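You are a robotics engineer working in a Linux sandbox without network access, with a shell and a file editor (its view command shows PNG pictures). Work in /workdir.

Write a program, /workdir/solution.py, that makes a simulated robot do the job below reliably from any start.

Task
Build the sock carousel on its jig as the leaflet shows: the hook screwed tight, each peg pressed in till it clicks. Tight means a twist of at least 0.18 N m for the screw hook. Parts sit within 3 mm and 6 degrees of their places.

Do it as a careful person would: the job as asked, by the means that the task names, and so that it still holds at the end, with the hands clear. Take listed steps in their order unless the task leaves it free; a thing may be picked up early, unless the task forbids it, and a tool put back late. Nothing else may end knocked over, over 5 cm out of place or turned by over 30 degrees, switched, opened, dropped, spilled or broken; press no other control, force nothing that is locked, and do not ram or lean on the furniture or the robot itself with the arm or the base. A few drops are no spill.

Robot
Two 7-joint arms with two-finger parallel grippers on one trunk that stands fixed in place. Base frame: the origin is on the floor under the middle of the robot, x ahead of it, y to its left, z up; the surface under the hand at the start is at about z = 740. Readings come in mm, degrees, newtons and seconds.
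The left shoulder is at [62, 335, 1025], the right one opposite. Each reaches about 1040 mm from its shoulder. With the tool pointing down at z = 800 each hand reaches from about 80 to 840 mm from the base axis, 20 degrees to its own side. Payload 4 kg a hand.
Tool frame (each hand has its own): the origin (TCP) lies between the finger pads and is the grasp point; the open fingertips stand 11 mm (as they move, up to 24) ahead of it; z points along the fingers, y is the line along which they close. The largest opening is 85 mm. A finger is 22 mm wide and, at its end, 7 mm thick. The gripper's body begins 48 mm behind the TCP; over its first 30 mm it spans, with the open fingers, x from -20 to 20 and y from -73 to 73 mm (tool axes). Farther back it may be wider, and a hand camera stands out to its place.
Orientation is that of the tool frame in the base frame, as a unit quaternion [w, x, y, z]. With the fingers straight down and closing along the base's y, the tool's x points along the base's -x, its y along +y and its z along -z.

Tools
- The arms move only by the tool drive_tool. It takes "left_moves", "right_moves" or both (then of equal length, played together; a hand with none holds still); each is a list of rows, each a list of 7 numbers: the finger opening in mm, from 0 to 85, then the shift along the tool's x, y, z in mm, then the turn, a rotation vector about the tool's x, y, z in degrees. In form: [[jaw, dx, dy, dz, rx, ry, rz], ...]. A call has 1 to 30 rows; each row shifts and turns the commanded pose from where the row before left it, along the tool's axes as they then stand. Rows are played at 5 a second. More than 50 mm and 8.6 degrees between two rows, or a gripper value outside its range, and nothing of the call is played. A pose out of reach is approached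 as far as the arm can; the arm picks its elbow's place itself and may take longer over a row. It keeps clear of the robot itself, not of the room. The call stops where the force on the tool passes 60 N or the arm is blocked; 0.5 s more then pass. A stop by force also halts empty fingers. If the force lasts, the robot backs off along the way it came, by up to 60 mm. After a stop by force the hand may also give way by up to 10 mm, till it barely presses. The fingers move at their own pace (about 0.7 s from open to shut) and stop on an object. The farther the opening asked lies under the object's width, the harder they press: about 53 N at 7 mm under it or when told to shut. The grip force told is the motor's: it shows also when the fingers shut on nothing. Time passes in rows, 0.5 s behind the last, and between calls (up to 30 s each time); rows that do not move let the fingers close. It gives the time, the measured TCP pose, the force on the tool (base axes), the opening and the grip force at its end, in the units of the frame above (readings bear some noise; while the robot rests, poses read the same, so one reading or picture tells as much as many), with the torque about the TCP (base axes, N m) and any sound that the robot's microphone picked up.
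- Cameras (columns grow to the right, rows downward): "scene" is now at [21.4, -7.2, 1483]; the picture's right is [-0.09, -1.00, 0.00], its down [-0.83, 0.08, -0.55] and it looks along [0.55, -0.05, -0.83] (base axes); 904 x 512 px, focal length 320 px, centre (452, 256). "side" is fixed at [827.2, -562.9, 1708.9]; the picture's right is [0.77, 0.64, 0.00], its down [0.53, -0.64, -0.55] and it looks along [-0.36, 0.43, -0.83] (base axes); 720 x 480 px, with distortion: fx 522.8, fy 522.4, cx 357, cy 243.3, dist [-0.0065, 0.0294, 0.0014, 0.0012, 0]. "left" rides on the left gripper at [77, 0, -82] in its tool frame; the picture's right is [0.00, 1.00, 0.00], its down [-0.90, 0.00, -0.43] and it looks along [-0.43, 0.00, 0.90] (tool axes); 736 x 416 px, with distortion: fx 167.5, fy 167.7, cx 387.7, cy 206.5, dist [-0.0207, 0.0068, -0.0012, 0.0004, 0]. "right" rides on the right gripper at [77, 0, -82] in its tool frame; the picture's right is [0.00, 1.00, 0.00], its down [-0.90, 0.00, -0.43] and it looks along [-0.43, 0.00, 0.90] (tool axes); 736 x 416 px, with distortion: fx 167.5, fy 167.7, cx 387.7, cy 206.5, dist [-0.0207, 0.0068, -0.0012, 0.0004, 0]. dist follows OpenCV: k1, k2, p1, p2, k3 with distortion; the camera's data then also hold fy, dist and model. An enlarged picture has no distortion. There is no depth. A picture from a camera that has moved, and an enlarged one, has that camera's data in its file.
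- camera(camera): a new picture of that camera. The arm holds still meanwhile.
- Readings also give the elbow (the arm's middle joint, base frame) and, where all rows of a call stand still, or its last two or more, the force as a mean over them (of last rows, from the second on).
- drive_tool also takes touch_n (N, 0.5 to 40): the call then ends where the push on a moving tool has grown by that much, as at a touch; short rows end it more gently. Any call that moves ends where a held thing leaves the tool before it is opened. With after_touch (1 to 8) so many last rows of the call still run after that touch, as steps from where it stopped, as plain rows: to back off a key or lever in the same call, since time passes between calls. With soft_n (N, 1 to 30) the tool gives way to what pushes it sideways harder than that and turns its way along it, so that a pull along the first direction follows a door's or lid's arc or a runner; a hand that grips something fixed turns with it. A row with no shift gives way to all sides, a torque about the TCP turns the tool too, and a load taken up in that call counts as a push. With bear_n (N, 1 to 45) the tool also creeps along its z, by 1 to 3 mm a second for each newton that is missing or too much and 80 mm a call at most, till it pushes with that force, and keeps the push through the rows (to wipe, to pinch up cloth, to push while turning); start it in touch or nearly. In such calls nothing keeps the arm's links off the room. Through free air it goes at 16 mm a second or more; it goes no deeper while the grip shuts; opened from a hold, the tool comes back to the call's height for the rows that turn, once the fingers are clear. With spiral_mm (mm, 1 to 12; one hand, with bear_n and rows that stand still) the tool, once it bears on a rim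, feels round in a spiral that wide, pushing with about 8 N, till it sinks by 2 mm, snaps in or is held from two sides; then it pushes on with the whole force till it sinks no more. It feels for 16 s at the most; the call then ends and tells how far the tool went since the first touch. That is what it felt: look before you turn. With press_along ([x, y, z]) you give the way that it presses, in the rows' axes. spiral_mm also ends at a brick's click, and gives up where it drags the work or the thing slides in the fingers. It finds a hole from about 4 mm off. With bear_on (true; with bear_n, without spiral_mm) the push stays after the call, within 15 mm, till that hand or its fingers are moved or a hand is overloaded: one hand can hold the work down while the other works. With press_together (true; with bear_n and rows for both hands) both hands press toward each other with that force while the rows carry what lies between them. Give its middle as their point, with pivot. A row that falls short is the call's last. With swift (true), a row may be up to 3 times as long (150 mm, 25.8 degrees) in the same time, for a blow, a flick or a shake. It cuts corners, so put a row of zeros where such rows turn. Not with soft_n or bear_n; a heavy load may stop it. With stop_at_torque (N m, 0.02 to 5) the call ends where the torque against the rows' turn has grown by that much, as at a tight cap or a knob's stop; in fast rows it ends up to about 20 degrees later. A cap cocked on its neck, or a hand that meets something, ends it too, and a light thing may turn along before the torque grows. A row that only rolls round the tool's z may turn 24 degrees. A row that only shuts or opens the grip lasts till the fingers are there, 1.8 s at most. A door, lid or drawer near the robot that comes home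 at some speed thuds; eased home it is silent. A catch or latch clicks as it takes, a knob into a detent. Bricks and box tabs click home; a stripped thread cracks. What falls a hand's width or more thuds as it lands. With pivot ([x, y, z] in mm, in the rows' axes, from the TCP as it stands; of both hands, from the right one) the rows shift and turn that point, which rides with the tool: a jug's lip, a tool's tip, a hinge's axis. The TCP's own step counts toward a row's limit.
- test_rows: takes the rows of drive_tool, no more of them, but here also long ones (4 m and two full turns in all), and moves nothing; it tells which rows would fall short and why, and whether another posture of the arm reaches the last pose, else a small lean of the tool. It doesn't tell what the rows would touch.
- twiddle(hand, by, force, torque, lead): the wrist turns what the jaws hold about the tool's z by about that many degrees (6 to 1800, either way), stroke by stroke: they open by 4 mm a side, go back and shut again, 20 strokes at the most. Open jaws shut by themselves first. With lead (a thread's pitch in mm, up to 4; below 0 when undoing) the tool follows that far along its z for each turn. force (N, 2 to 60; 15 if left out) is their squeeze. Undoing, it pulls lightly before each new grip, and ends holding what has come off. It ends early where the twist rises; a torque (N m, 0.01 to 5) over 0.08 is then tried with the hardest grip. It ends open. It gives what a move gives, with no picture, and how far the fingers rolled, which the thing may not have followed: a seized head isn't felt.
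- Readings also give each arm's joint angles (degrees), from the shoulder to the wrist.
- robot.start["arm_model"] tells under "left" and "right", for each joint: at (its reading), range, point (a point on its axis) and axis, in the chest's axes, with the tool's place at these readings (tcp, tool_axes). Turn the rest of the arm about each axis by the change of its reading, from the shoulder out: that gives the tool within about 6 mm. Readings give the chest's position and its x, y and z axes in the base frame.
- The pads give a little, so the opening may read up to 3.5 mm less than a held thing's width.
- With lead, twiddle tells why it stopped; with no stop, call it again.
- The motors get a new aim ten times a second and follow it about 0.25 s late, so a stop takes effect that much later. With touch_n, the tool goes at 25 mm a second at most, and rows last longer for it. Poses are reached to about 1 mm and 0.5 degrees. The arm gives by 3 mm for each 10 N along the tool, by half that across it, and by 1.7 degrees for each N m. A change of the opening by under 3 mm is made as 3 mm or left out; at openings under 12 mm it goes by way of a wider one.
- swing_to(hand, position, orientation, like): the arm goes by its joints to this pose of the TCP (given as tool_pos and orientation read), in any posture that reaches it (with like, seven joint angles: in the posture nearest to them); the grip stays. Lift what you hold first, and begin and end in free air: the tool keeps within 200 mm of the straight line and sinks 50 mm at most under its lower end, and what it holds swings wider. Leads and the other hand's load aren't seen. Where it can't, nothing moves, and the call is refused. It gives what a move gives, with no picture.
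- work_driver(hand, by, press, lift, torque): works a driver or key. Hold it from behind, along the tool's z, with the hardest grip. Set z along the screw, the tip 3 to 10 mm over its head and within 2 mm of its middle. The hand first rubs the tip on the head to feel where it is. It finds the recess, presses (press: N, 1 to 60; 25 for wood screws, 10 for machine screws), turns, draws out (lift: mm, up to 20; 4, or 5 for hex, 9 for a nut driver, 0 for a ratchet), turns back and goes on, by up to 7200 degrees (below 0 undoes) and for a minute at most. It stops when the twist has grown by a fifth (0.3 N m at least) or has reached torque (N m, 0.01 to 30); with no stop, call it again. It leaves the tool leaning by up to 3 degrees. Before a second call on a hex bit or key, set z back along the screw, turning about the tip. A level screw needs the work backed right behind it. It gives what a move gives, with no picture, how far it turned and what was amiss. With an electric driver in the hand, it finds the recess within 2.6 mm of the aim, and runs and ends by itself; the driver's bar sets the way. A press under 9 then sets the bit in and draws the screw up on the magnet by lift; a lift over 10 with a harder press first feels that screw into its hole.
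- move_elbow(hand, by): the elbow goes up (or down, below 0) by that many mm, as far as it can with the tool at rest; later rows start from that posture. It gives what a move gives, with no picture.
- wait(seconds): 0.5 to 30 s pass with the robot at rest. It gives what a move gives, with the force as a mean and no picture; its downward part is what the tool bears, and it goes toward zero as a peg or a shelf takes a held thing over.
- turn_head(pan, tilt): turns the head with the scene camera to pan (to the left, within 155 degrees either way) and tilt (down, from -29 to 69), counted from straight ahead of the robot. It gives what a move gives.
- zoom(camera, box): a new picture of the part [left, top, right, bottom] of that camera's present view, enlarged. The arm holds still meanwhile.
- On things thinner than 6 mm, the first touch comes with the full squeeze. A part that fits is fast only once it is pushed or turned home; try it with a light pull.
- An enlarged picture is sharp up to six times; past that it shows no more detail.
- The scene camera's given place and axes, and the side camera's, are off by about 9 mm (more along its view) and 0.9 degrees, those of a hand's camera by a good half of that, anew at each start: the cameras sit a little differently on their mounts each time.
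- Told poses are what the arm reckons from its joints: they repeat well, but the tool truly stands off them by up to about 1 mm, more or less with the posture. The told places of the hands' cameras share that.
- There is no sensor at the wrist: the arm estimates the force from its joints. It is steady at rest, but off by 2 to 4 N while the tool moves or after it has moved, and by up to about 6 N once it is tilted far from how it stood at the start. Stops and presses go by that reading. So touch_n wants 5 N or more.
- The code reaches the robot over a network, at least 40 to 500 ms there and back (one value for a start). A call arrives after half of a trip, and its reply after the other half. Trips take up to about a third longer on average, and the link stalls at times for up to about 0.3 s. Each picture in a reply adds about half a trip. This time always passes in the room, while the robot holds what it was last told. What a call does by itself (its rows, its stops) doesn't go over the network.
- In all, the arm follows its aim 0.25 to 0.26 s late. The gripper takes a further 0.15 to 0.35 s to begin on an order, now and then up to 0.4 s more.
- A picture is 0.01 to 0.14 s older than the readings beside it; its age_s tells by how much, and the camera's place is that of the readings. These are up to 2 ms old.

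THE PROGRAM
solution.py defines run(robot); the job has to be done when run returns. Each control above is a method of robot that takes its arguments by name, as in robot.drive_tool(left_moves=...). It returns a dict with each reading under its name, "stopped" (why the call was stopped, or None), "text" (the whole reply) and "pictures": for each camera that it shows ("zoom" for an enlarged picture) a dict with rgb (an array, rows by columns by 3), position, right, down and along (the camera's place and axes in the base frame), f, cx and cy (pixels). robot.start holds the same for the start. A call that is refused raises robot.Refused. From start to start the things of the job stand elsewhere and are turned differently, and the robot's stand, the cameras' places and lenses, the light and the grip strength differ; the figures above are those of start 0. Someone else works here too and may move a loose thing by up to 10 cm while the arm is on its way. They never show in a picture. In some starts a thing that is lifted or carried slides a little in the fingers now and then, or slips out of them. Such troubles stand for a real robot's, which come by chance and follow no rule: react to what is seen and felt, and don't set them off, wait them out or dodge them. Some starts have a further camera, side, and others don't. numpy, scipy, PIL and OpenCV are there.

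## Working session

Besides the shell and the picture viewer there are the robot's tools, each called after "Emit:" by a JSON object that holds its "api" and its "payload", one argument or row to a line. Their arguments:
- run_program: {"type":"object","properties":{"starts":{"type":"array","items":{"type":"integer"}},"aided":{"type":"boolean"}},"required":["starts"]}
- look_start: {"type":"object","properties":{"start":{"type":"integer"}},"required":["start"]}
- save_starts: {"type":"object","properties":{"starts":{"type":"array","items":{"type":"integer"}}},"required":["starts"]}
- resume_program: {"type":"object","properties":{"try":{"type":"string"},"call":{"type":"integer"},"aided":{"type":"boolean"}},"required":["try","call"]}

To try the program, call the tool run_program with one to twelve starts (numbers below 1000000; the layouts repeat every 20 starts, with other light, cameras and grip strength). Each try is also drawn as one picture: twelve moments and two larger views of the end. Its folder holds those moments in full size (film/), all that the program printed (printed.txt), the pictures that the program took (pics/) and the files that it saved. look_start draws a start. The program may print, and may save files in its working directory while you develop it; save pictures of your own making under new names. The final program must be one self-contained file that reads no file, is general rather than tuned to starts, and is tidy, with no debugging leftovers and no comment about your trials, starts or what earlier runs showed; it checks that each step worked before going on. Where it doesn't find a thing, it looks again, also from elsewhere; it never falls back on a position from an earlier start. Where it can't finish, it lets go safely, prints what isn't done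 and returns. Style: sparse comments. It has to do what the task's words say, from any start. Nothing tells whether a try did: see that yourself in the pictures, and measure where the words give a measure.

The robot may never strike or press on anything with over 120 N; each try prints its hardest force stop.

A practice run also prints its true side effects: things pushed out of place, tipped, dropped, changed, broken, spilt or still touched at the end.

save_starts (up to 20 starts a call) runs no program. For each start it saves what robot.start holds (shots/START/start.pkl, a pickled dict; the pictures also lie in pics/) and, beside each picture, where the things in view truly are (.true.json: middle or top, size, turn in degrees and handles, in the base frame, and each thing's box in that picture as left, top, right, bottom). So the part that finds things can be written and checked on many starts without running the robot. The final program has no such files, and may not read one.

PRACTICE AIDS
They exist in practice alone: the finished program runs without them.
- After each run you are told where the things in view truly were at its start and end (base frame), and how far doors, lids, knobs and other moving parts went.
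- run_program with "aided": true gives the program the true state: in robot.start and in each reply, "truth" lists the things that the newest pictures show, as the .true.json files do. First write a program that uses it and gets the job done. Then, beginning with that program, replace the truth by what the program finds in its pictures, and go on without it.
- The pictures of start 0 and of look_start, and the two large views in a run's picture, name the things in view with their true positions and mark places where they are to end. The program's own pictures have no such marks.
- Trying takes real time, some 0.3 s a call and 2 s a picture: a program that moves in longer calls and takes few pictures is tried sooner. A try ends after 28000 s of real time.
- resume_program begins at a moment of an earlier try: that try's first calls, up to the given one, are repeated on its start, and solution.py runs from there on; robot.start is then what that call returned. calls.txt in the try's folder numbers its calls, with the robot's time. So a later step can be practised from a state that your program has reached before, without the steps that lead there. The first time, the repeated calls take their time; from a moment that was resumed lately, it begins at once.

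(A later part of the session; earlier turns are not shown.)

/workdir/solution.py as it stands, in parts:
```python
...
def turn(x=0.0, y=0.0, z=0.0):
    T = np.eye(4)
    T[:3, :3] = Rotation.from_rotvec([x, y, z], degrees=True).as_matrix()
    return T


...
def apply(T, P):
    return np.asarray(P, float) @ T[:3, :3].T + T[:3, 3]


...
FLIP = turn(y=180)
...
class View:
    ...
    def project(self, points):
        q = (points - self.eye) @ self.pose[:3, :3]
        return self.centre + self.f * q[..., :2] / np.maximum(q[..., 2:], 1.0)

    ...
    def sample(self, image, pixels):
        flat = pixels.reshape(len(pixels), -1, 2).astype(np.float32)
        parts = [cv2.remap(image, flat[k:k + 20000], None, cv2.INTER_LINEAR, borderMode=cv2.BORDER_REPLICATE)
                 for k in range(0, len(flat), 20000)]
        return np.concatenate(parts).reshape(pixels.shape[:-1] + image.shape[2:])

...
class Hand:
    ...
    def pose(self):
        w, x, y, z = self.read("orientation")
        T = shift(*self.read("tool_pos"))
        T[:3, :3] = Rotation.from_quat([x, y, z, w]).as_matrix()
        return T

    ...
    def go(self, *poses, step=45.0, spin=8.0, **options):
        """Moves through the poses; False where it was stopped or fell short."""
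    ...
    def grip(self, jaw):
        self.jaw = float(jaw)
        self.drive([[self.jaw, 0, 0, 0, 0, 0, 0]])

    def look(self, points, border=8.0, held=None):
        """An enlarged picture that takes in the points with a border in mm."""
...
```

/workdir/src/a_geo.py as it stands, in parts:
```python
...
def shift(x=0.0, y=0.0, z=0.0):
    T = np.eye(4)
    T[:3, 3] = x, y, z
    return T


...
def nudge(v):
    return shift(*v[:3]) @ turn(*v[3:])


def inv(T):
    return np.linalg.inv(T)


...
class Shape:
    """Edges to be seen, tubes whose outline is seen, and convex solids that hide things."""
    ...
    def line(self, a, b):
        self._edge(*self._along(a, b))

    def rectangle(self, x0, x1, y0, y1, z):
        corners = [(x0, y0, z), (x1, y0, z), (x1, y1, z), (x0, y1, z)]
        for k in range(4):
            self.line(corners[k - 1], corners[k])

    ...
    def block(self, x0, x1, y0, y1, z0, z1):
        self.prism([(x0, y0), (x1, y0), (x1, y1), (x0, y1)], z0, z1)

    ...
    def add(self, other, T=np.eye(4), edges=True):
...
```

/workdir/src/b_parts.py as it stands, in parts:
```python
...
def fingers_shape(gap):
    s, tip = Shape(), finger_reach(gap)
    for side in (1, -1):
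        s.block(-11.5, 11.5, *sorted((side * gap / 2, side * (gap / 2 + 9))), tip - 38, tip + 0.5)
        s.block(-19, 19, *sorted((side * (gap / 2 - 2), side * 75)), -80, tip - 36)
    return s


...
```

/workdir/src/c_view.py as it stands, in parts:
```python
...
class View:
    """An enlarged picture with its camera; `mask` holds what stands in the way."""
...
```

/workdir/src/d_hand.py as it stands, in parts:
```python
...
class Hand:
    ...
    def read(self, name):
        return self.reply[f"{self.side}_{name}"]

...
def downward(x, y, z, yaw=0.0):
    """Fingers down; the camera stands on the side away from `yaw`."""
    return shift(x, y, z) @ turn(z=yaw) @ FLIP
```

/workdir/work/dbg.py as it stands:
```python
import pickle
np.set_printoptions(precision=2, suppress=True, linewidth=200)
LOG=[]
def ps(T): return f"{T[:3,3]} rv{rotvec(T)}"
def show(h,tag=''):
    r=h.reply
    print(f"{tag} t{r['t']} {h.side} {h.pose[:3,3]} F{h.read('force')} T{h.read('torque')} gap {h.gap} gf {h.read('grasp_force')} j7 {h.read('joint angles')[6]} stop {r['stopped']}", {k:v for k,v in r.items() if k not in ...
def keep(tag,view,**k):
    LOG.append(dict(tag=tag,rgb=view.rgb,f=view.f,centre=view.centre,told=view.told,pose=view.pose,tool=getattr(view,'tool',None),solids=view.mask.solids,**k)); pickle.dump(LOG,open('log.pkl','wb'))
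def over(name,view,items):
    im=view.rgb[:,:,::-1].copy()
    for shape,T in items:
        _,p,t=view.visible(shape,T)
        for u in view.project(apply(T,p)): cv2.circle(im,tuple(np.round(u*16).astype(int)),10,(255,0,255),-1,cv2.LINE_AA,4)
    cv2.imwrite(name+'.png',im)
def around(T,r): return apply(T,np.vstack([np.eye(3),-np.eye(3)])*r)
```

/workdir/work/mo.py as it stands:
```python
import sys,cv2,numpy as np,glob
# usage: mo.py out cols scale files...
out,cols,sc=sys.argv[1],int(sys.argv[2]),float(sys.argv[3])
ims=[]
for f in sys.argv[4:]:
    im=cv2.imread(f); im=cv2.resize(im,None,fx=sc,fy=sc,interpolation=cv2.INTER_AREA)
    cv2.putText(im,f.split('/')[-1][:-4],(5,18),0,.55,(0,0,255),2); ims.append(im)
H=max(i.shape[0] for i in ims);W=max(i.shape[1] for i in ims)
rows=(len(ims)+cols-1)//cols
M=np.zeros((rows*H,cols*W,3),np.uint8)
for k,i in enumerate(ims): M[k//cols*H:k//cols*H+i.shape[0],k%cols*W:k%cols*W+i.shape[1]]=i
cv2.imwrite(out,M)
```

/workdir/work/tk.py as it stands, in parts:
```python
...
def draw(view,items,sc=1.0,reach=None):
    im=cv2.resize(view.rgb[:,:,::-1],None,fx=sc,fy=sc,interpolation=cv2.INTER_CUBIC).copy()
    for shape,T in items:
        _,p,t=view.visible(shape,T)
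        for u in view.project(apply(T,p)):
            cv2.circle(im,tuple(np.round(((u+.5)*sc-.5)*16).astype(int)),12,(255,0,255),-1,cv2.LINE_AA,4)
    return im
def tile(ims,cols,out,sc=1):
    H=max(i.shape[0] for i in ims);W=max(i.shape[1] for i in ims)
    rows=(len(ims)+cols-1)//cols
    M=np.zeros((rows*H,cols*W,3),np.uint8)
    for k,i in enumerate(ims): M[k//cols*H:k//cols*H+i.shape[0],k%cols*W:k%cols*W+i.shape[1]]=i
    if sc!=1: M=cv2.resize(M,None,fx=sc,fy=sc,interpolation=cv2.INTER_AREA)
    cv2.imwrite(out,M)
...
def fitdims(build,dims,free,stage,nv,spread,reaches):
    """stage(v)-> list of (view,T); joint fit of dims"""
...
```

```bash
cd /workdir; R=runs/007_start0; head -16 $R/printed.txt | cut -c1-700; python3 work/mo.py work/a.png 3 0.7 $R/b_hub.png $R/c_*.png $R/e_jig.png $R/g_*.png $R/h_*.png
```

```text
{'stopped': None, 'text': 'left hand would fall short: row 1 (row 1: joint 6, 7 at its end (1 is at the shoulder); short by 124.0 mm and 38.0 degrees; another posture of the arm reaches the last pose)', 'left hand would fall short': 'row 1 (row 1: joint 6, 7 at its end (1 is at the shoulder); short by 124.0 mm and 38.0 degrees; another posture of the arm reaches the last pose)', 'truth': [{'name': 'carousel hub', 'centre': [621.0, -120.0, 763.0], 'size': [58.0, 58.0, 46.0], 'yaw': 48.0, 'tilt': 0, 'foot_top_z': [740.0, 786.0]}, {'name': 'carousel arm', 'centre': [403.0, 220.0, 746.0], 'size': [150.0, 20.0, 12.0], 'yaw': 57.0, 'tilt': 0, 'foot_top_z': [740.0, 752.0]}, {'name': 'carousel arm',
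{'stopped': None, 'text': 'every row is in reach', 'every row is in reach': '', 'truth': [{'name': 'carousel hub', 'centre': [621.0, -120.0, 763.0], 'size': [58.0, 58.0, 46.0], 'yaw': 48.0, 'tilt': 0, 'foot_top_z': [740.0, 786.0]}, {'name': 'carousel arm', 'centre': [403.0, 220.0, 746.0], 'size': [150.0, 20.0, 12.0], 'yaw': 57.0, 'tilt': 0, 'foot_top_z': [740.0, 752.0]}, {'name': 'carousel arm', 'centre': [657.0, 194.0, 746.0], 'size': [150.0, 20.0, 12.0], 'yaw': -67.0, 'tilt': 0, 'foot_top_z': [740.0, 752.0]}, {'name': 'carousel arm', 'centre': [517.0, 270.0, 746.0], 'size': [150.0, 20.0, 12.0], 'yaw': -108.0, 'tilt': 0, 'foot_top_z': [740.0, 752.0]}, {'name': 'carousel arm', 'centre': [725
 t5.7 right [ 622.1 -120.4  823.1] F[0.3, 1.8, 0.7] T[-0.2, 0.09, 0.01] gap 85.3 gf 0.1 j7 88.5 stop None {}
hub [ 621.47 -120.63  740.  ] rv[  0.     0.   -41.88] 0.9169632265717675
 t9.3 right [ 621.3 -120.8  763. ] F[1.1, 0.1, 0.8] T[0.03, 0.2, 0.1] gap 85.3 gf 0.0 j7 86.8 stop None {}
 t11.6 right [ 621.3 -121.1  763.4] F[1.1, -0.2, 0.6] T[0.07, 0.18, 0.13] gap 58.0 gf 52.5 j7 86.7 stop None {}
 t14.1 right [ 621.2 -120.6  914.1] F[0.1, 0.1, 0.0] T[0.12, 0.05, 0.06] gap 58.0 gf 51.8 j7 92.4 stop None {}
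b_hub inhand [-0.66  0.13  1.4 ] rv[ 0.06 -0.41 -0.15] 0.8628930817610063
 t16.8 right [ 449.3 -100.9 1051.1] F[-0.8, 0.3, 0.7] T[0.08, -0.2, 0.01] gap 58.0 gf 51.9 j7 38.1 stop None {}
 t20.3 left [ 449.7  200.8 1059.6] F[-1.0, 1.0, -2.7] T[-0.27, 0.33, 0.36] gap 85.3 gf 0.0 j7 114.4 stop None {}
 t33.3 right [513.8  49.4 870.5] F[0.6, 0.3, 0.4] T[0.03, 0.04, 0.0] gap 58.0 gf 52.9 j7 68.5 stop None {}
d_hub inhand [-0.01 -0.01 -0.  ] rv[ 0.11  0.13 -0.03] 0.8842767295597485
jig [-0.27  0.1   0.18] rv[-0.02  0.05  0.  ] 0.8226652675760755
tool vs reading [-0.55 -0.66  1.7 ] rv[-0.1   0.26 -0.01] aim [-0.48 -0.3   1.34] rv[-0.06 -0.16 -0.07]
miss [-0.22 -0.92  0.15] rv[-0.09  0.18 -0.04]
 t35.8 right [513.2  49.2 841.7] F[0.8, -0.2, 0.5] T[-0.03, 0.11, 0.08] gap 58.0 gf 52.3 j7 67.6 stop None {}
```

View /workdir/work/a.png

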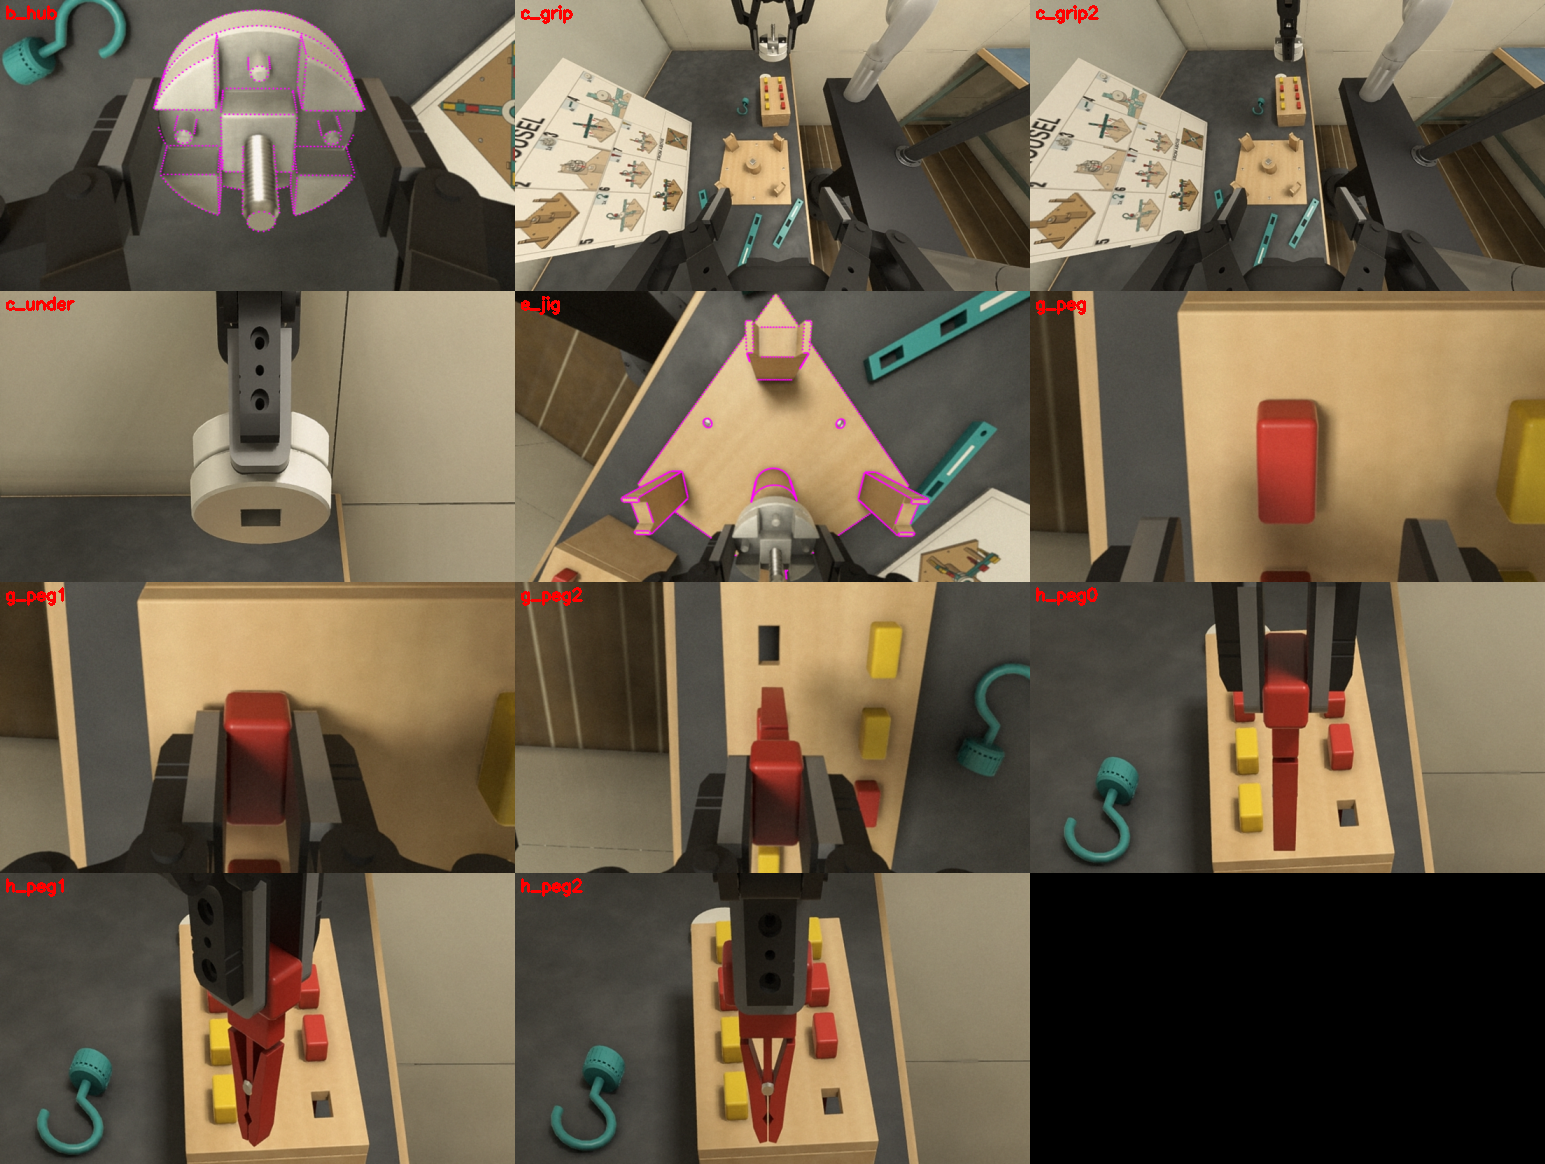

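```bash
cd /workdir; cat >> work/tk.py <<'E'
def load(path):
    out=[]
    for e in pickle.load(open(path,'rb')):
        C=e['told']; v=View(dict(rgb=e['rgb'],f=e['f'],cx=e['centre'][0]+.5,cy=e['centre'][1]+.5,right=C[:3,0],down=C[:3,1],along=C[:3,2],position=C[:3,3]))
        v.pose=e['pose']; v.tool=e['tool']; v.mask.solids=e['solids']; v.e=e; v.tag=e['tag']; out.append(v)
    return out
import inspect
dd=lambda f:{k:p.default for k,p in inspect.signature(f).parameters.items()}
E
cat > work/f6.py <<'E'
exec(open('/workdir/work/tk.py').read())
V=load('runs/007_start0/log.pkl')
def peg(l=14,w=7,h=14,tl=13.3,tw=6.3,nl=10,nw=4.5,nh=12,ll=10,lw=4,lz=14,kl=8.5,kz=30,el=3,ez=60):
    s=Shape(1.)
    s.block(-l,l,-w,w,0,h-1); s.block(-tl,tl,-tw,tw,h-1,h); s.rectangle(-tl,tl,-tw,tw,h); s.rectangle(-l,l,-w,w,.7)
    for x in (-1,1):
        for y in (-1,1):
            s.line((x*(l-.4),y*(w-.4),1),(x*(l-.4),y*(w-.4),h-1)); s.line((x*nl,y*nw,0),(x*nl,y*nw,-nh))
            s.line((x*ll,y*lw,-lz),(x*kl,y*lw,-kz)); s.line((x*kl,y*lw,-kz),(x*el,y*lw,-ez))
    s.block(-nl,nl,-nw,nw,-nh,0); s.rectangle(-el,el,-lw,lw,-ez); s.block(-el,el,-lw,lw,-ez,-nh);  s.block(-7,7,-lw,lw,-32,-nh)
    return s
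side=[v for v in V if v.tag=='pegside']; own=[v for v in V if v.tag=='pegheld'][0]
rel=inv(downward(0,0,27))
for v in side: v.mask.add(fingers_shape(14),shift(1.1,1,0)@v.e['other'])
def stage(u): return [(v,shift(*u[6:9])@v.e['other']@rel@nudge(u[:6])) for v in side]+[(own,own.tool@rel@nudge(u[:6]+np.r_[u[9:12],0,0,0]))]
D=dd(peg)
u,D=fitdims(peg,D,[k for k in D if k not in('h','l','kz','lz','nh')],stage,12,[2,2,2,1,1,1,3,3,3,1,1,2],[3,3,2,2,1.5,1.5,1,1,.7,.7,.5,.5]); print(u)
tile([draw(v,[(peg(**D),T)],2)[:,500:1000] for v,T in stage(u)],4,'work/a.png',.8)
E
python3 work/f6.py
```

```text
median miss 0.06677983487271535 share 0.8291621327529923
{'l': 14.0, 'w': 6.73, 'h': 14.0, 'tl': 12.61, 'tw': 5.81, 'nl': 9.35, 'nw': 4.39, 'nh': 12.0, 'll': 9.66, 'lw': 4.41, 'lz': 14.0, 'kl': 7.74, 'kz': 30.0, 'el': 4.33, 'ez': 59.44}
[ 0.65 -0.22  0.19  0.5  -0.41 -0.93  0.53 -0.5  -0.54  0.59  0.1   0.44]
```

View /workdir/work/a.png

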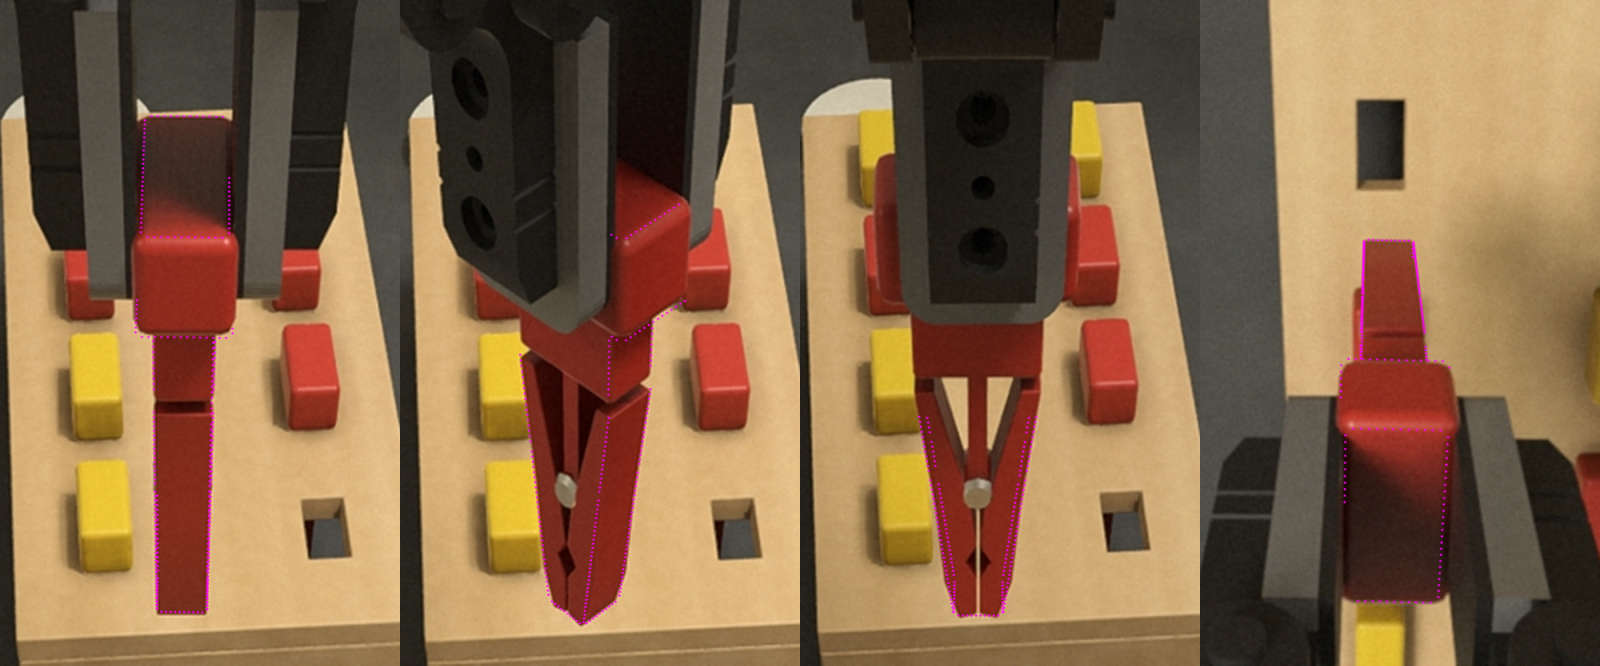

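```bash
cd /workdir; cat > work/e4.py <<'E'
def run(robot):
    L,R=Hand(robot,'left'),Hand(robot,'right')
    L.go(downward(450,420,1050))
    for P in [(450,-10,950,45),(580,-10,950,-45),(600,130,950,-135),(440,120,950,-225)]:
        T=downward(*P)
        for pol in 'ABC':
            R.go(shift(z=30)@T); off=np.zeros(3); o=[]
            R.go(T,step=8)
            for k in range(4):
                e=(R.pose[:3,3]-T[:3,3]); o.append(e[:2].copy())
                if pol=='A': off[:2]-=0.6*e[:2]; R.go(shift(*off)@T)
                if pol=='B':
                    if k: off[:2]-=e[:2]
                    R.go(shift(*off+[0,3,4])@T,shift(*off+[0,3,4])@T,shift(*off+[0,0,2])@T,shift(*off)@T,step=1.5)
                if pol=='C':
                    off[:2]-=e[:2]*.8
                    R.go(*[shift(*off+np.array([np.cos(a*1.9),np.sin(a*1.9),0])*2.5*.75**a)@T for a in range(9)],shift(*off)@T)
            e=(R.pose[:3,3]-T[:3,3]); o.append(e[:2].copy())
            R.go(shift(*off+[0,0,-4])@T,step=1.5,touch_n=8); o.append((R.pose[:3,3]-T[:3,3])[:2])
            robot_r=robot.wait(seconds=2); R.reply=robot_r; o.append((R.pose[:3,3]-T[:3,3])[:2])
            print(P,pol,*[np.round(x,1) for x in o])
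E
cat src/[a-y]_*.py work/dbg.py work/e4.py > solution.py
```

```text
(no output)
```

Emit:
{"api": "run_program", "payload": {
  "starts": [0],
  "aided": true
}}

```text
start 0: the program ran to its end; ended at 187 s after 97 calls; force stops 0; side effects: none; picture: runs/008_start0/film.png
truly, at the start (base frame, mm): carousel hub middle [621.0, -120.0, 763.0], turned 48.0 degrees; carousel arm middle [403.0, 220.0, 746.0], turned 57.0 degrees; carousel arm middle [657.0, 194.0, 746.0], turned -67.0 degrees; carousel arm middle [517.0, 270.0, 746.0], turned -108.0 degrees; carousel arm middle [725.0, 437.0, 746.0], turned -78.0 degrees; hub cover middle [487.0, -458.0, 745.0], turned 24.0 degrees; red hanging peg middle [410.0, -183.0, 787.0], turned -87.0 degrees; yellow hanging peg middle [473.0, -229.0, 787.0], turned -87.0 degrees; red hanging peg middle [475.0, -279.0, 787.0], turned -87.0 degrees; yellow hanging peg middle [419.0, -333.0, 787.0], turned -87.0 degrees; red hanging peg middle [413.0, -233.0, 787.0], turned -87.0 degrees; yellow hanging peg middle [470.0, -179.0, 787.0], turned -87.0 degrees; red hanging peg middle [416.0, -283.0, 787.0], turned -87.0 degrees; yellow hanging peg middle [478.0, -329.0, 787.0], turned -87.0 degrees; screw hook middle [581.0, -246.0, 751.0], turned 168.0 degrees; peg rest middle [444.0, -256.0, 775.0], turned -87.0 degrees
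truly, at the end (base frame, mm): carousel hub middle [621.0, -120.0, 763.0], turned 48.0 degrees; carousel arm middle [403.0, 220.0, 746.0], turned 57.0 degrees; carousel arm middle [657.0, 194.0, 746.0], turned -67.0 degrees; carousel arm middle [517.0, 270.0, 746.0], turned -108.0 degrees; carousel arm middle [725.0, 437.0, 746.0], turned -78.0 degrees; hub cover middle [487.0, -458.0, 745.0], turned 24.0 degrees; red hanging peg middle [410.0, -183.0, 787.0], turned -87.0 degrees; yellow hanging peg middle [473.0, -229.0, 787.0], turned -87.0 degrees; red hanging peg middle [475.0, -279.0, 787.0], turned -87.0 degrees; yellow hanging peg middle [419.0, -333.0, 787.0], turned -87.0 degrees; red hanging peg middle [413.0, -233.0, 787.0], turned -87.0 degrees; yellow hanging peg middle [470.0, -179.0, 787.0], turned -87.0 degrees; red hanging peg middle [416.0, -283.0, 787.0], turned -87.0 degrees; yellow hanging peg middle [478.0, -329.0, 787.0], turned -87.0 degrees; screw hook middle [581.0, -246.0, 751.0], turned 168.0 degrees; peg rest middle [444.0, -256.0, 775.0], turned -87.0 degrees
(450, -10, 950, 45) A [ 0.2 -0.1] [ 0.2 -0.1] [ 0.2 -0.1] [ 0.2 -0.1] [ 0.2 -0.1] [-0.1  0. ] [-0.1  0. ]
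(450, -10, 950, 45) B [ 0.9 -0.2] [ 0.4 -0.4] [-0.5 -0.1] [0.1 0.3] [0.1 0.2] [0. 0.] [0.1 0.1]
(450, -10, 950, 45) C [-0.2 -0.3] [0.1 0.1] [0.2 0.4] [0.3 0.6] [0.  0.2] [-0.2  0.1] [-0.2  0.2]
(580, -10, 950, -45) A [0.3 0.7] [0.3 0.7] [ 0.3 -0.4] [ 0.3 -0.3] [-0.8  1.1] [0.3 0.3] [0.2 0.4]
(580, -10, 950, -45) B [0.5 0.9] [0.  0.9] [0.4 0. ] [-0.2  0.2] [ 0.2 -0.3] [ 0.1 -0.2] [ 0.1 -0.1]
(580, -10, 950, -45) C [0.4 0.5] [0.  1.1] [-0.1  0.7] [-0.2 -0.1] [ 0.3 -0.2] [0.5 0.1] [0.5 0.1]
(600, 130, 950, -135) A [ -4.3 -15.2] [ -4.3 -13. ] [ -4.4 -10.8] [-5.  -9.3] [-4.2 -7.4] [-4.4 -4.9] [-4.4 -4.9]
(600, 130, 950, -135) B [-4.4 -4.9] [-5.  -5.7] [-3.8 -2.1] [-3.8 -1. ] [-2.7 -1.2] [-2.1 -0.4] [-2.1 -0.4]
(600, 130, 950, -135) C [-3.3 -1.2] [-2.2 -1.8] [-2.3 -1.7] [-2.3 -1.7] [-1.3 -1.9] [-1.3 -1.7] [-1.1 -1.9]
(440, 120, 950, -225) A [-0.1 -0.6] [ 0.  -0.8] [0.5 0.3] [0.4 0.3] [0.5 0.3] [0.2 0.3] [0.3 0.3]
(440, 120, 950, -225) B [0.2 0. ] [ 0.5 -0.3] [ 0.3 -0.1] [-0.6 -0.3] [ 0.7 -0.1] [0.8 0. ] [0.9 0. ]
(440, 120, 950, -225) C [-0.1  0. ] [ 0.3 -0.3] [0.5 0.2] [-0.2 -0.1] [-0.2  0.7] [-0.2  0.7] [-0.1  0.7]
```

```bash
cd /workdir; cat > work/e4.py <<'E'
def run(robot):
    L,R=Hand(robot,'left'),Hand(robot,'right')
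    L.go(downward(450,420,1050))
    for P in [(450,-10,950,45),(580,-10,950,-45),(600,130,950,-135)]:
        T=downward(*P)
        R.go(shift(z=30)@T); show(R); print(R.read('joint angles'),R.read('elbow'))
        R.go(T,step=8); show(R)
    print(R.reply['text'])
    L.go(downward(350,520,1050)); R.go(T); show(R); print(R.read('joint angles'),R.read('elbow'))
    robot.camera(camera='side')
E
cat src/[a-y]_*.py work/dbg.py work/e4.py > solution.py
```

```text
(no output)
```

Emit:
{"api": "run_program", "payload": {
  "starts": [0],
  "aided": true
}}

```text
start 0: the program ran to its end; ended at 19 s after 10 calls; force stops 0; side effects: none; picture: runs/009_start0/film.png
truly, at the start (base frame, mm): carousel hub middle [621.0, -120.0, 763.0], turned 48.0 degrees; carousel arm middle [403.0, 220.0, 746.0], turned 57.0 degrees; carousel arm middle [657.0, 194.0, 746.0], turned -67.0 degrees; carousel arm middle [517.0, 270.0, 746.0], turned -108.0 degrees; carousel arm middle [725.0, 437.0, 746.0], turned -78.0 degrees; hub cover middle [487.0, -458.0, 745.0], turned 24.0 degrees; red hanging peg middle [410.0, -183.0, 787.0], turned -87.0 degrees; yellow hanging peg middle [473.0, -229.0, 787.0], turned -87.0 degrees; red hanging peg middle [475.0, -279.0, 787.0], turned -87.0 degrees; yellow hanging peg middle [419.0, -333.0, 787.0], turned -87.0 degrees; red hanging peg middle [413.0, -233.0, 787.0], turned -87.0 degrees; yellow hanging peg middle [470.0, -179.0, 787.0], turned -87.0 degrees; red hanging peg middle [416.0, -283.0, 787.0], turned -87.0 degrees; yellow hanging peg middle [478.0, -329.0, 787.0], turned -87.0 degrees; screw hook middle [581.0, -246.0, 751.0], turned 168.0 degrees; peg rest middle [444.0, -256.0, 775.0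], turned -87.0 degrees
truly, at the end (base frame, mm): carousel hub middle [621.0, -120.0, 763.0], turned 48.0 degrees; carousel arm middle [403.0, 220.0, 746.0], turned 57.0 degrees; carousel arm middle [657.0, 194.0, 746.0], turned -67.0 degrees; carousel arm middle [517.0, 270.0, 746.0], turned -108.0 degrees; carousel arm middle [725.0, 437.0, 746.0], turned -78.0 degrees; hub cover middle [487.0, -458.0, 745.0], turned 24.0 degrees; red hanging peg middle [410.0, -183.0, 787.0], turned -87.0 degrees; yellow hanging peg middle [473.0, -229.0, 787.0], turned -87.0 degrees; red hanging peg middle [475.0, -279.0, 787.0], turned -87.0 degrees; yellow hanging peg middle [419.0, -333.0, 787.0], turned -87.0 degrees; red hanging peg middle [413.0, -233.0, 787.0], turned -87.0 degrees; yellow hanging peg middle [470.0, -179.0, 787.0], turned -87.0 degrees; red hanging peg middle [416.0, -283.0, 787.0], turned -87.0 degrees; yellow hanging peg middle [478.0, -329.0, 787.0], turned -87.0 degrees; screw hook middle [581.0, -246.0, 751.0], turned 168.0 degrees; carousel leaflet middle [850.0, 60.0, 873.0], turned -79.0 degrees
 t5.3 right [449.9 -10.2 980.1] F[-0.4, 0.3, 1.5] T[-0.02, -0.11, 0.02] gap 85.3 gf 0.1 j7 147.8 stop None {}
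[4.0, 51.7, -78.7, 77.8, 50.1, 89.0, 147.8] [386.0, -318.0, 1291.1]
 t6.9 right [450.  -10.2 949.7] F[-0.3, 0.6, 0.7] T[-0.08, 0.04, 0.09] gap 85.3 gf 0.1 j7 146.3 stop None {}
 t10.0 right [579.4  -9.9 980.2] F[0.8, 0.6, 0.1] T[-0.03, 0.02, 0.3] gap 85.3 gf 0.0 j7 82.9 stop None {}
[13.2, 54.3, -55.7, 49.3, 42.1, 92.1, 82.9] [391.0, -261.0, 1274.9]
 t11.6 right [580.1 -10.4 949.5] F[1.0, 0.4, 1.0] T[-0.03, 0.06, 0.28] gap 85.3 gf 0.1 j7 81.7 stop None {}
 t14.6 right [595.4 105.1 974.1] F[0.3, -1.0, 0.1] T[0.3, 0.06, 0.06] gap 85.3 gf 0.2 j7 19.9 stop None {'right hand out of reach, approached as far as the arm can': 'row 11 (row 11: joint 4 at its end (1 is at the shoulder); short by 14.0 mm and 8.0 degrees)'}
[38.6, 69.2, -38.5, 2.3, 38.1, 108.6, 19.9] [370.9, -90.9, 1177.9]
 t15.8 right [595.  110.4 967.4] F[-0.2, -0.7, 0.7] T[0.03, 0.0, -0.05] gap 85.3 gf 0.0 j7 16.3 stop None {'right hand out of reach, approached as far as the arm can': 'row 2 (row 2: joint 4 at its end (1 is at the shoulder); short by 6.0 mm and 2.0 degrees)'}
t: 15.8
left_tool_pos: [450.1, 419.7, 1050.3]
left_orientation: [0.001, -0.001, 1.0, 0.0]
left_force: [-0.2, 0.9, -1.0]
left_torque: [-0.07, -0.05, 0.0]
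left_finger_gap: 85.3
left_grasp_force: 0.1
left_joint angles: [-52.4, 21.0, -55.3, 89.5, 17.5, 78.6, 175.3]
left_elbow: [143.0, 451.1, 1419.1]
right_tool_pos: [595.0, 110.4, 967.4]
right_orientation: [0.0, 0.882, 0.472, 0.004]
right_force: [-0.2, -0.7, 0.7]
right_torque: [0.03, 0.0, -0.05]
right_finger_gap: 85.3
right_grasp_force: 0.0
right_joint angles: [39.3, 70.2, -38.2, 1.1, 38.0, 108.5, 16.3]
right_elbow: [370.2, -85.0, 1170.9]
right hand out of reach, approached as far as the arm can: row 2 (row 2: joint 4 at its end (1 is at the shoulder); short by 6.0 mm and 2.0 degrees)
right joints allow a turn about the tool's z of: [190.0, -160.0]
chest position: [-0.1, -0.1, 1024.9]
chest axes: [[1.0, 0.0, 0.0], [0.0, 1.0, 0.0], [0.0, 0.0, 1.0]]
head pan, tilt: [-5.3, 56.4]
 t18.3 right [595.3 114.1 962.8] F[0.9, -0.1, 0.5] T[0.1, 0.05, 0.01] gap 85.3 gf 0.0 j7 12.8 stop None {'right hand out of reach, approached as far as the arm can': 'row 1 (row 1: joint 4 at its end (1 is at the shoulder); short by 7.0 mm and 3.0 degrees)'}
[39.3, 70.3, -38.1, 1.9, 37.9, 107.6, 12.8] [370.1, -85.1, 1170.0]
```

```bash
cd /workdir; grep -ho '{"name": "carousel leaflet"[^}]*}' shots/*/pics/*.true.json | sed 's/, "box.*//' | sort -u
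cat > work/e4.py <<'E'
def run(robot):
    L,R=Hand(robot,'left'),Hand(robot,'right')
    L.mount=nudge([-1.85,-3.45,-7.48,.05,-.29,.58]); R.mount=nudge([-3.5,1.02,-3.76,-.18,-.25,-.13])
    L.go(downward(450,400,1050))
    R.go(downward(450,-200,950,0)); 
    L.go(shift(450,330,1020)@turn(x=-60)@turn(z=-90)@FLIP, shift(450,200,1020)@turn(x=-105)@turn(z=-90)@FLIP); show(L)
    for yaw,g in [(0,85),(-90,85),(-90,30),(-90,0)]:
        R.jaw=g; R.go(downward(450,-200,950,yaw)); R.grip(g)
        v=L.look(around(R.pose@shift(z=-110),150),0); keep('grip',v,other=R.pose,gap=R.gap)
E
cat src/[a-y]_*.py work/dbg.py work/e4.py > solution.py
```

```text
{"name": "carousel leaflet", "centre": [708.0, 183.0, 873.0], "size": [420.0, 193.0, 265.0], "yaw": -94.0, "tilt": 0, "foot_top_z": [740.0, 1005.0]
{"name": "carousel leaflet", "centre": [779.0, 10.0, 873.0], "size": [420.0, 193.0, 265.0], "yaw": -88.0, "tilt": 0, "foot_top_z": [740.0, 1005.0]
```

Emit:
{"api": "run_program", "payload": {
  "starts": [0],
  "aided": true
}}

```text
start 0: the program ran to its end; ended at 20 s after 15 calls; force stops 0; side effects: none; picture: runs/010_start0/film.png
truly, at the start (base frame, mm): carousel hub middle [621.0, -120.0, 763.0], turned 48.0 degrees; carousel arm middle [403.0, 220.0, 746.0], turned 57.0 degrees; carousel arm middle [657.0, 194.0, 746.0], turned -67.0 degrees; carousel arm middle [517.0, 270.0, 746.0], turned -108.0 degrees; carousel arm middle [725.0, 437.0, 746.0], turned -78.0 degrees; hub cover middle [487.0, -458.0, 745.0], turned 24.0 degrees; red hanging peg middle [410.0, -183.0, 787.0], turned -87.0 degrees; yellow hanging peg middle [473.0, -229.0, 787.0], turned -87.0 degrees; red hanging peg middle [475.0, -279.0, 787.0], turned -87.0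 degrees; yellow hanging peg middle [419.0, -333.0, 787.0], turned -87.0 degrees; red hanging peg middle [413.0, -233.0, 787.0], turned -87.0 degrees; yellow hanging peg middle [470.0, -179.0, 787.0], turned -87.0 degrees; red hanging peg middle [416.0, -283.0, 787.0], turned -87.0 degrees; yellow hanging peg middle [478.0, -329.0, 787.0], turned -87.0 degrees; screw hook middle [581.0, -246.0, 751.0], turned 168.0 degrees; peg rest middle [444.0, -256.0, 775.0], turned -87.0 degrees
truly, at the end (base frame, mm): carousel hub middle [621.0, -120.0, 763.0], turned 48.0 degrees; carousel arm middle [403.0, 220.0, 746.0], turned 57.0 degrees; carousel arm middle [657.0, 194.0, 746.0], turned -67.0 degrees; carousel arm middle [517.0, 270.0, 746.0], turned -108.0 degrees; carousel arm middle [725.0, 437.0, 746.0], turned -78.0 degrees; hub cover middle [487.0, -458.0, 745.0], turned 24.0 degrees; red hanging peg middle [410.0, -183.0, 787.0], turned -87.0 degrees; yellow hanging peg middle [473.0, -229.0, 787.0], turned -87.0 degrees; red hanging peg middle [475.0, -279.0, 787.0], turned -87.0 degrees; yellow hanging peg middle [419.0, -333.0, 787.0], turned -87.0 degrees; red hanging peg middle [413.0, -233.0, 787.0], turned -87.0 degrees; yellow hanging peg middle [470.0, -179.0, 787.0], turned -87.0 degrees; red hanging peg middle [416.0, -283.0, 787.0], turned -87.0 degrees; yellow hanging peg middle [478.0, -329.0, 787.0], turned -87.0 degrees; screw hook middle [581.0, -246.0, 751.0], turned 168.0 degrees; peg rest middle [444.0, -256.0, 775.0], turned -87.0 degrees
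 t7.3 left [ 449.3  347.4 1028.1] F[-1.4, 1.2, -4.9] T[-0.68, 0.3, 0.38] gap 85.3 gf 0.0 j7 175.4 stop None {'left hand out of reach, approached as far as the arm can': 'row 11 (row 11: joint 6, 7 at its end (1 is at the shoulder); short by 3.0 mm and 5.0 degrees)'}
```

```bash
cd /workdir; cat > work/g1.py <<'E'
exec(open('/workdir/work/tk.py').read())
V=load(sys.argv[1]); ims=[]
for v in V:
    O=v.e['other']; e=apply(inv(O),v.eye); ax=0 if abs(e[1])>abs(e[0]) else 1
    a,b=np.meshgrid(np.arange(-130,130,.7),np.arange(-300,40,.7)); P=np.zeros(a.shape+(3,)); P[...,ax]=a; P[...,2]=b
    im=v.sample(v.rgb,v.project(apply(O,P)))[:,:,::-1].copy(); im=np.clip(im.astype(float)**.7*5.2,0,255).astype(np.uint8)
    for k in range(-120,130,20): cv2.line(im,(int((k+130)/.7),0),(int((k+130)/.7),999),(0,0,255) if k==0 else (255,200,0),1)
    for k in range(-300,40,20): cv2.line(im,(0,int((k+300)/.7)),(999,int((k+300)/.7)),(0,0,255) if k%100==0 else (255,200,0),1)
    ims.append(im); print(e,v.e['gap'])
tile(ims,4,'work/a.png')
E
sed -i 's/L.go(downward(450,400,1050))/L.go(downward(450,400,1050,90))/; s/L.go(shift(450,330,1020).*/L.go(shift(450,330,1020)@turn(x=-50)@turn(z=90)@FLIP, shift(450,180,1100)@turn(x=-70)@turn(z=90)@FLIP); show(L)/' work/e4.py; cat src/[a-y]_*.py work/dbg.py work/e4.py > solution.py
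```

```text
(no output)
```

Emit:
{"api": "run_program", "payload": {
  "starts": [0],
  "aided": true
}}

```text
start 0: the program ran to its end; ended at 21 s after 15 calls; force stops 0; side effects: none; picture: runs/011_start0/film.png
truly, at the start (base frame, mm): carousel hub middle [621.0, -120.0, 763.0], turned 48.0 degrees; carousel arm middle [403.0, 220.0, 746.0], turned 57.0 degrees; carousel arm middle [657.0, 194.0, 746.0], turned -67.0 degrees; carousel arm middle [517.0, 270.0, 746.0], turned -108.0 degrees; carousel arm middle [725.0, 437.0, 746.0], turned -78.0 degrees; hub cover middle [487.0, -458.0, 745.0], turned 24.0 degrees; red hanging peg middle [410.0, -183.0, 787.0], turned -87.0 degrees; yellow hanging peg middle [473.0, -229.0, 787.0], turned -87.0 degrees; red hanging peg middle [475.0, -279.0, 787.0], turned -87.0 degrees; yellow hanging peg middle [419.0, -333.0, 787.0], turned -87.0 degrees; red hanging peg middle [413.0, -233.0, 787.0], turned -87.0 degrees; yellow hanging peg middle [470.0, -179.0, 787.0], turned -87.0 degrees; red hanging peg middle [416.0, -283.0, 787.0], turned -87.0 degrees; yellow hanging peg middle [478.0, -329.0, 787.0], turned -87.0 degrees; screw hook middle [581.0, -246.0, 751.0], turned 168.0 degrees; peg rest middle [444.0, -256.0, 775.0], turned -87.0 degrees
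truly, at the end (base frame, mm): carousel hub middle [621.0, -120.0, 763.0], turned 48.0 degrees; carousel arm middle [403.0, 220.0, 746.0], turned 57.0 degrees; carousel arm middle [657.0, 194.0, 746.0], turned -67.0 degrees; carousel arm middle [517.0, 270.0, 746.0], turned -108.0 degrees; carousel arm middle [725.0, 437.0, 746.0], turned -78.0 degrees; hub cover middle [487.0, -458.0, 745.0], turned 24.0 degrees; red hanging peg middle [410.0, -183.0, 787.0], turned -87.0 degrees; yellow hanging peg middle [473.0, -229.0, 787.0], turned -87.0 degrees; red hanging peg middle [475.0, -279.0, 787.0], turned -87.0 degrees; yellow hanging peg middle [419.0, -333.0, 787.0], turned -87.0 degrees; red hanging peg middle [413.0, -233.0, 787.0], turned -87.0 degrees; yellow hanging peg middle [470.0, -179.0, 787.0], turned -87.0 degrees; red hanging peg middle [416.0, -283.0, 787.0], turned -87.0 degrees; yellow hanging peg middle [478.0, -329.0, 787.0], turned -87.0 degrees; screw hook middle [581.0, -246.0, 751.0], turned 168.0 degrees; peg rest middle [444.0, -256.0, 775.0], turned -87.0 degrees
 t7.8 left [ 450.2  179.7 1100.9] F[-1.4, 1.9, -1.8] T[-0.36, 0.34, 0.39] gap 85.3 gf 0.0 j7 131.8 stop None {}
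```

```bash
cd /workdir; python3 work/g1.py runs/011_start0/log.pkl
```

```text
[  -3.16  433.68 -259.55] 85.3
[ 433.04    3.35 -260.29] 85.3
[ 433.04    3.35 -260.29] 30.4
[ 433.04    3.35 -260.29] 0.0
```

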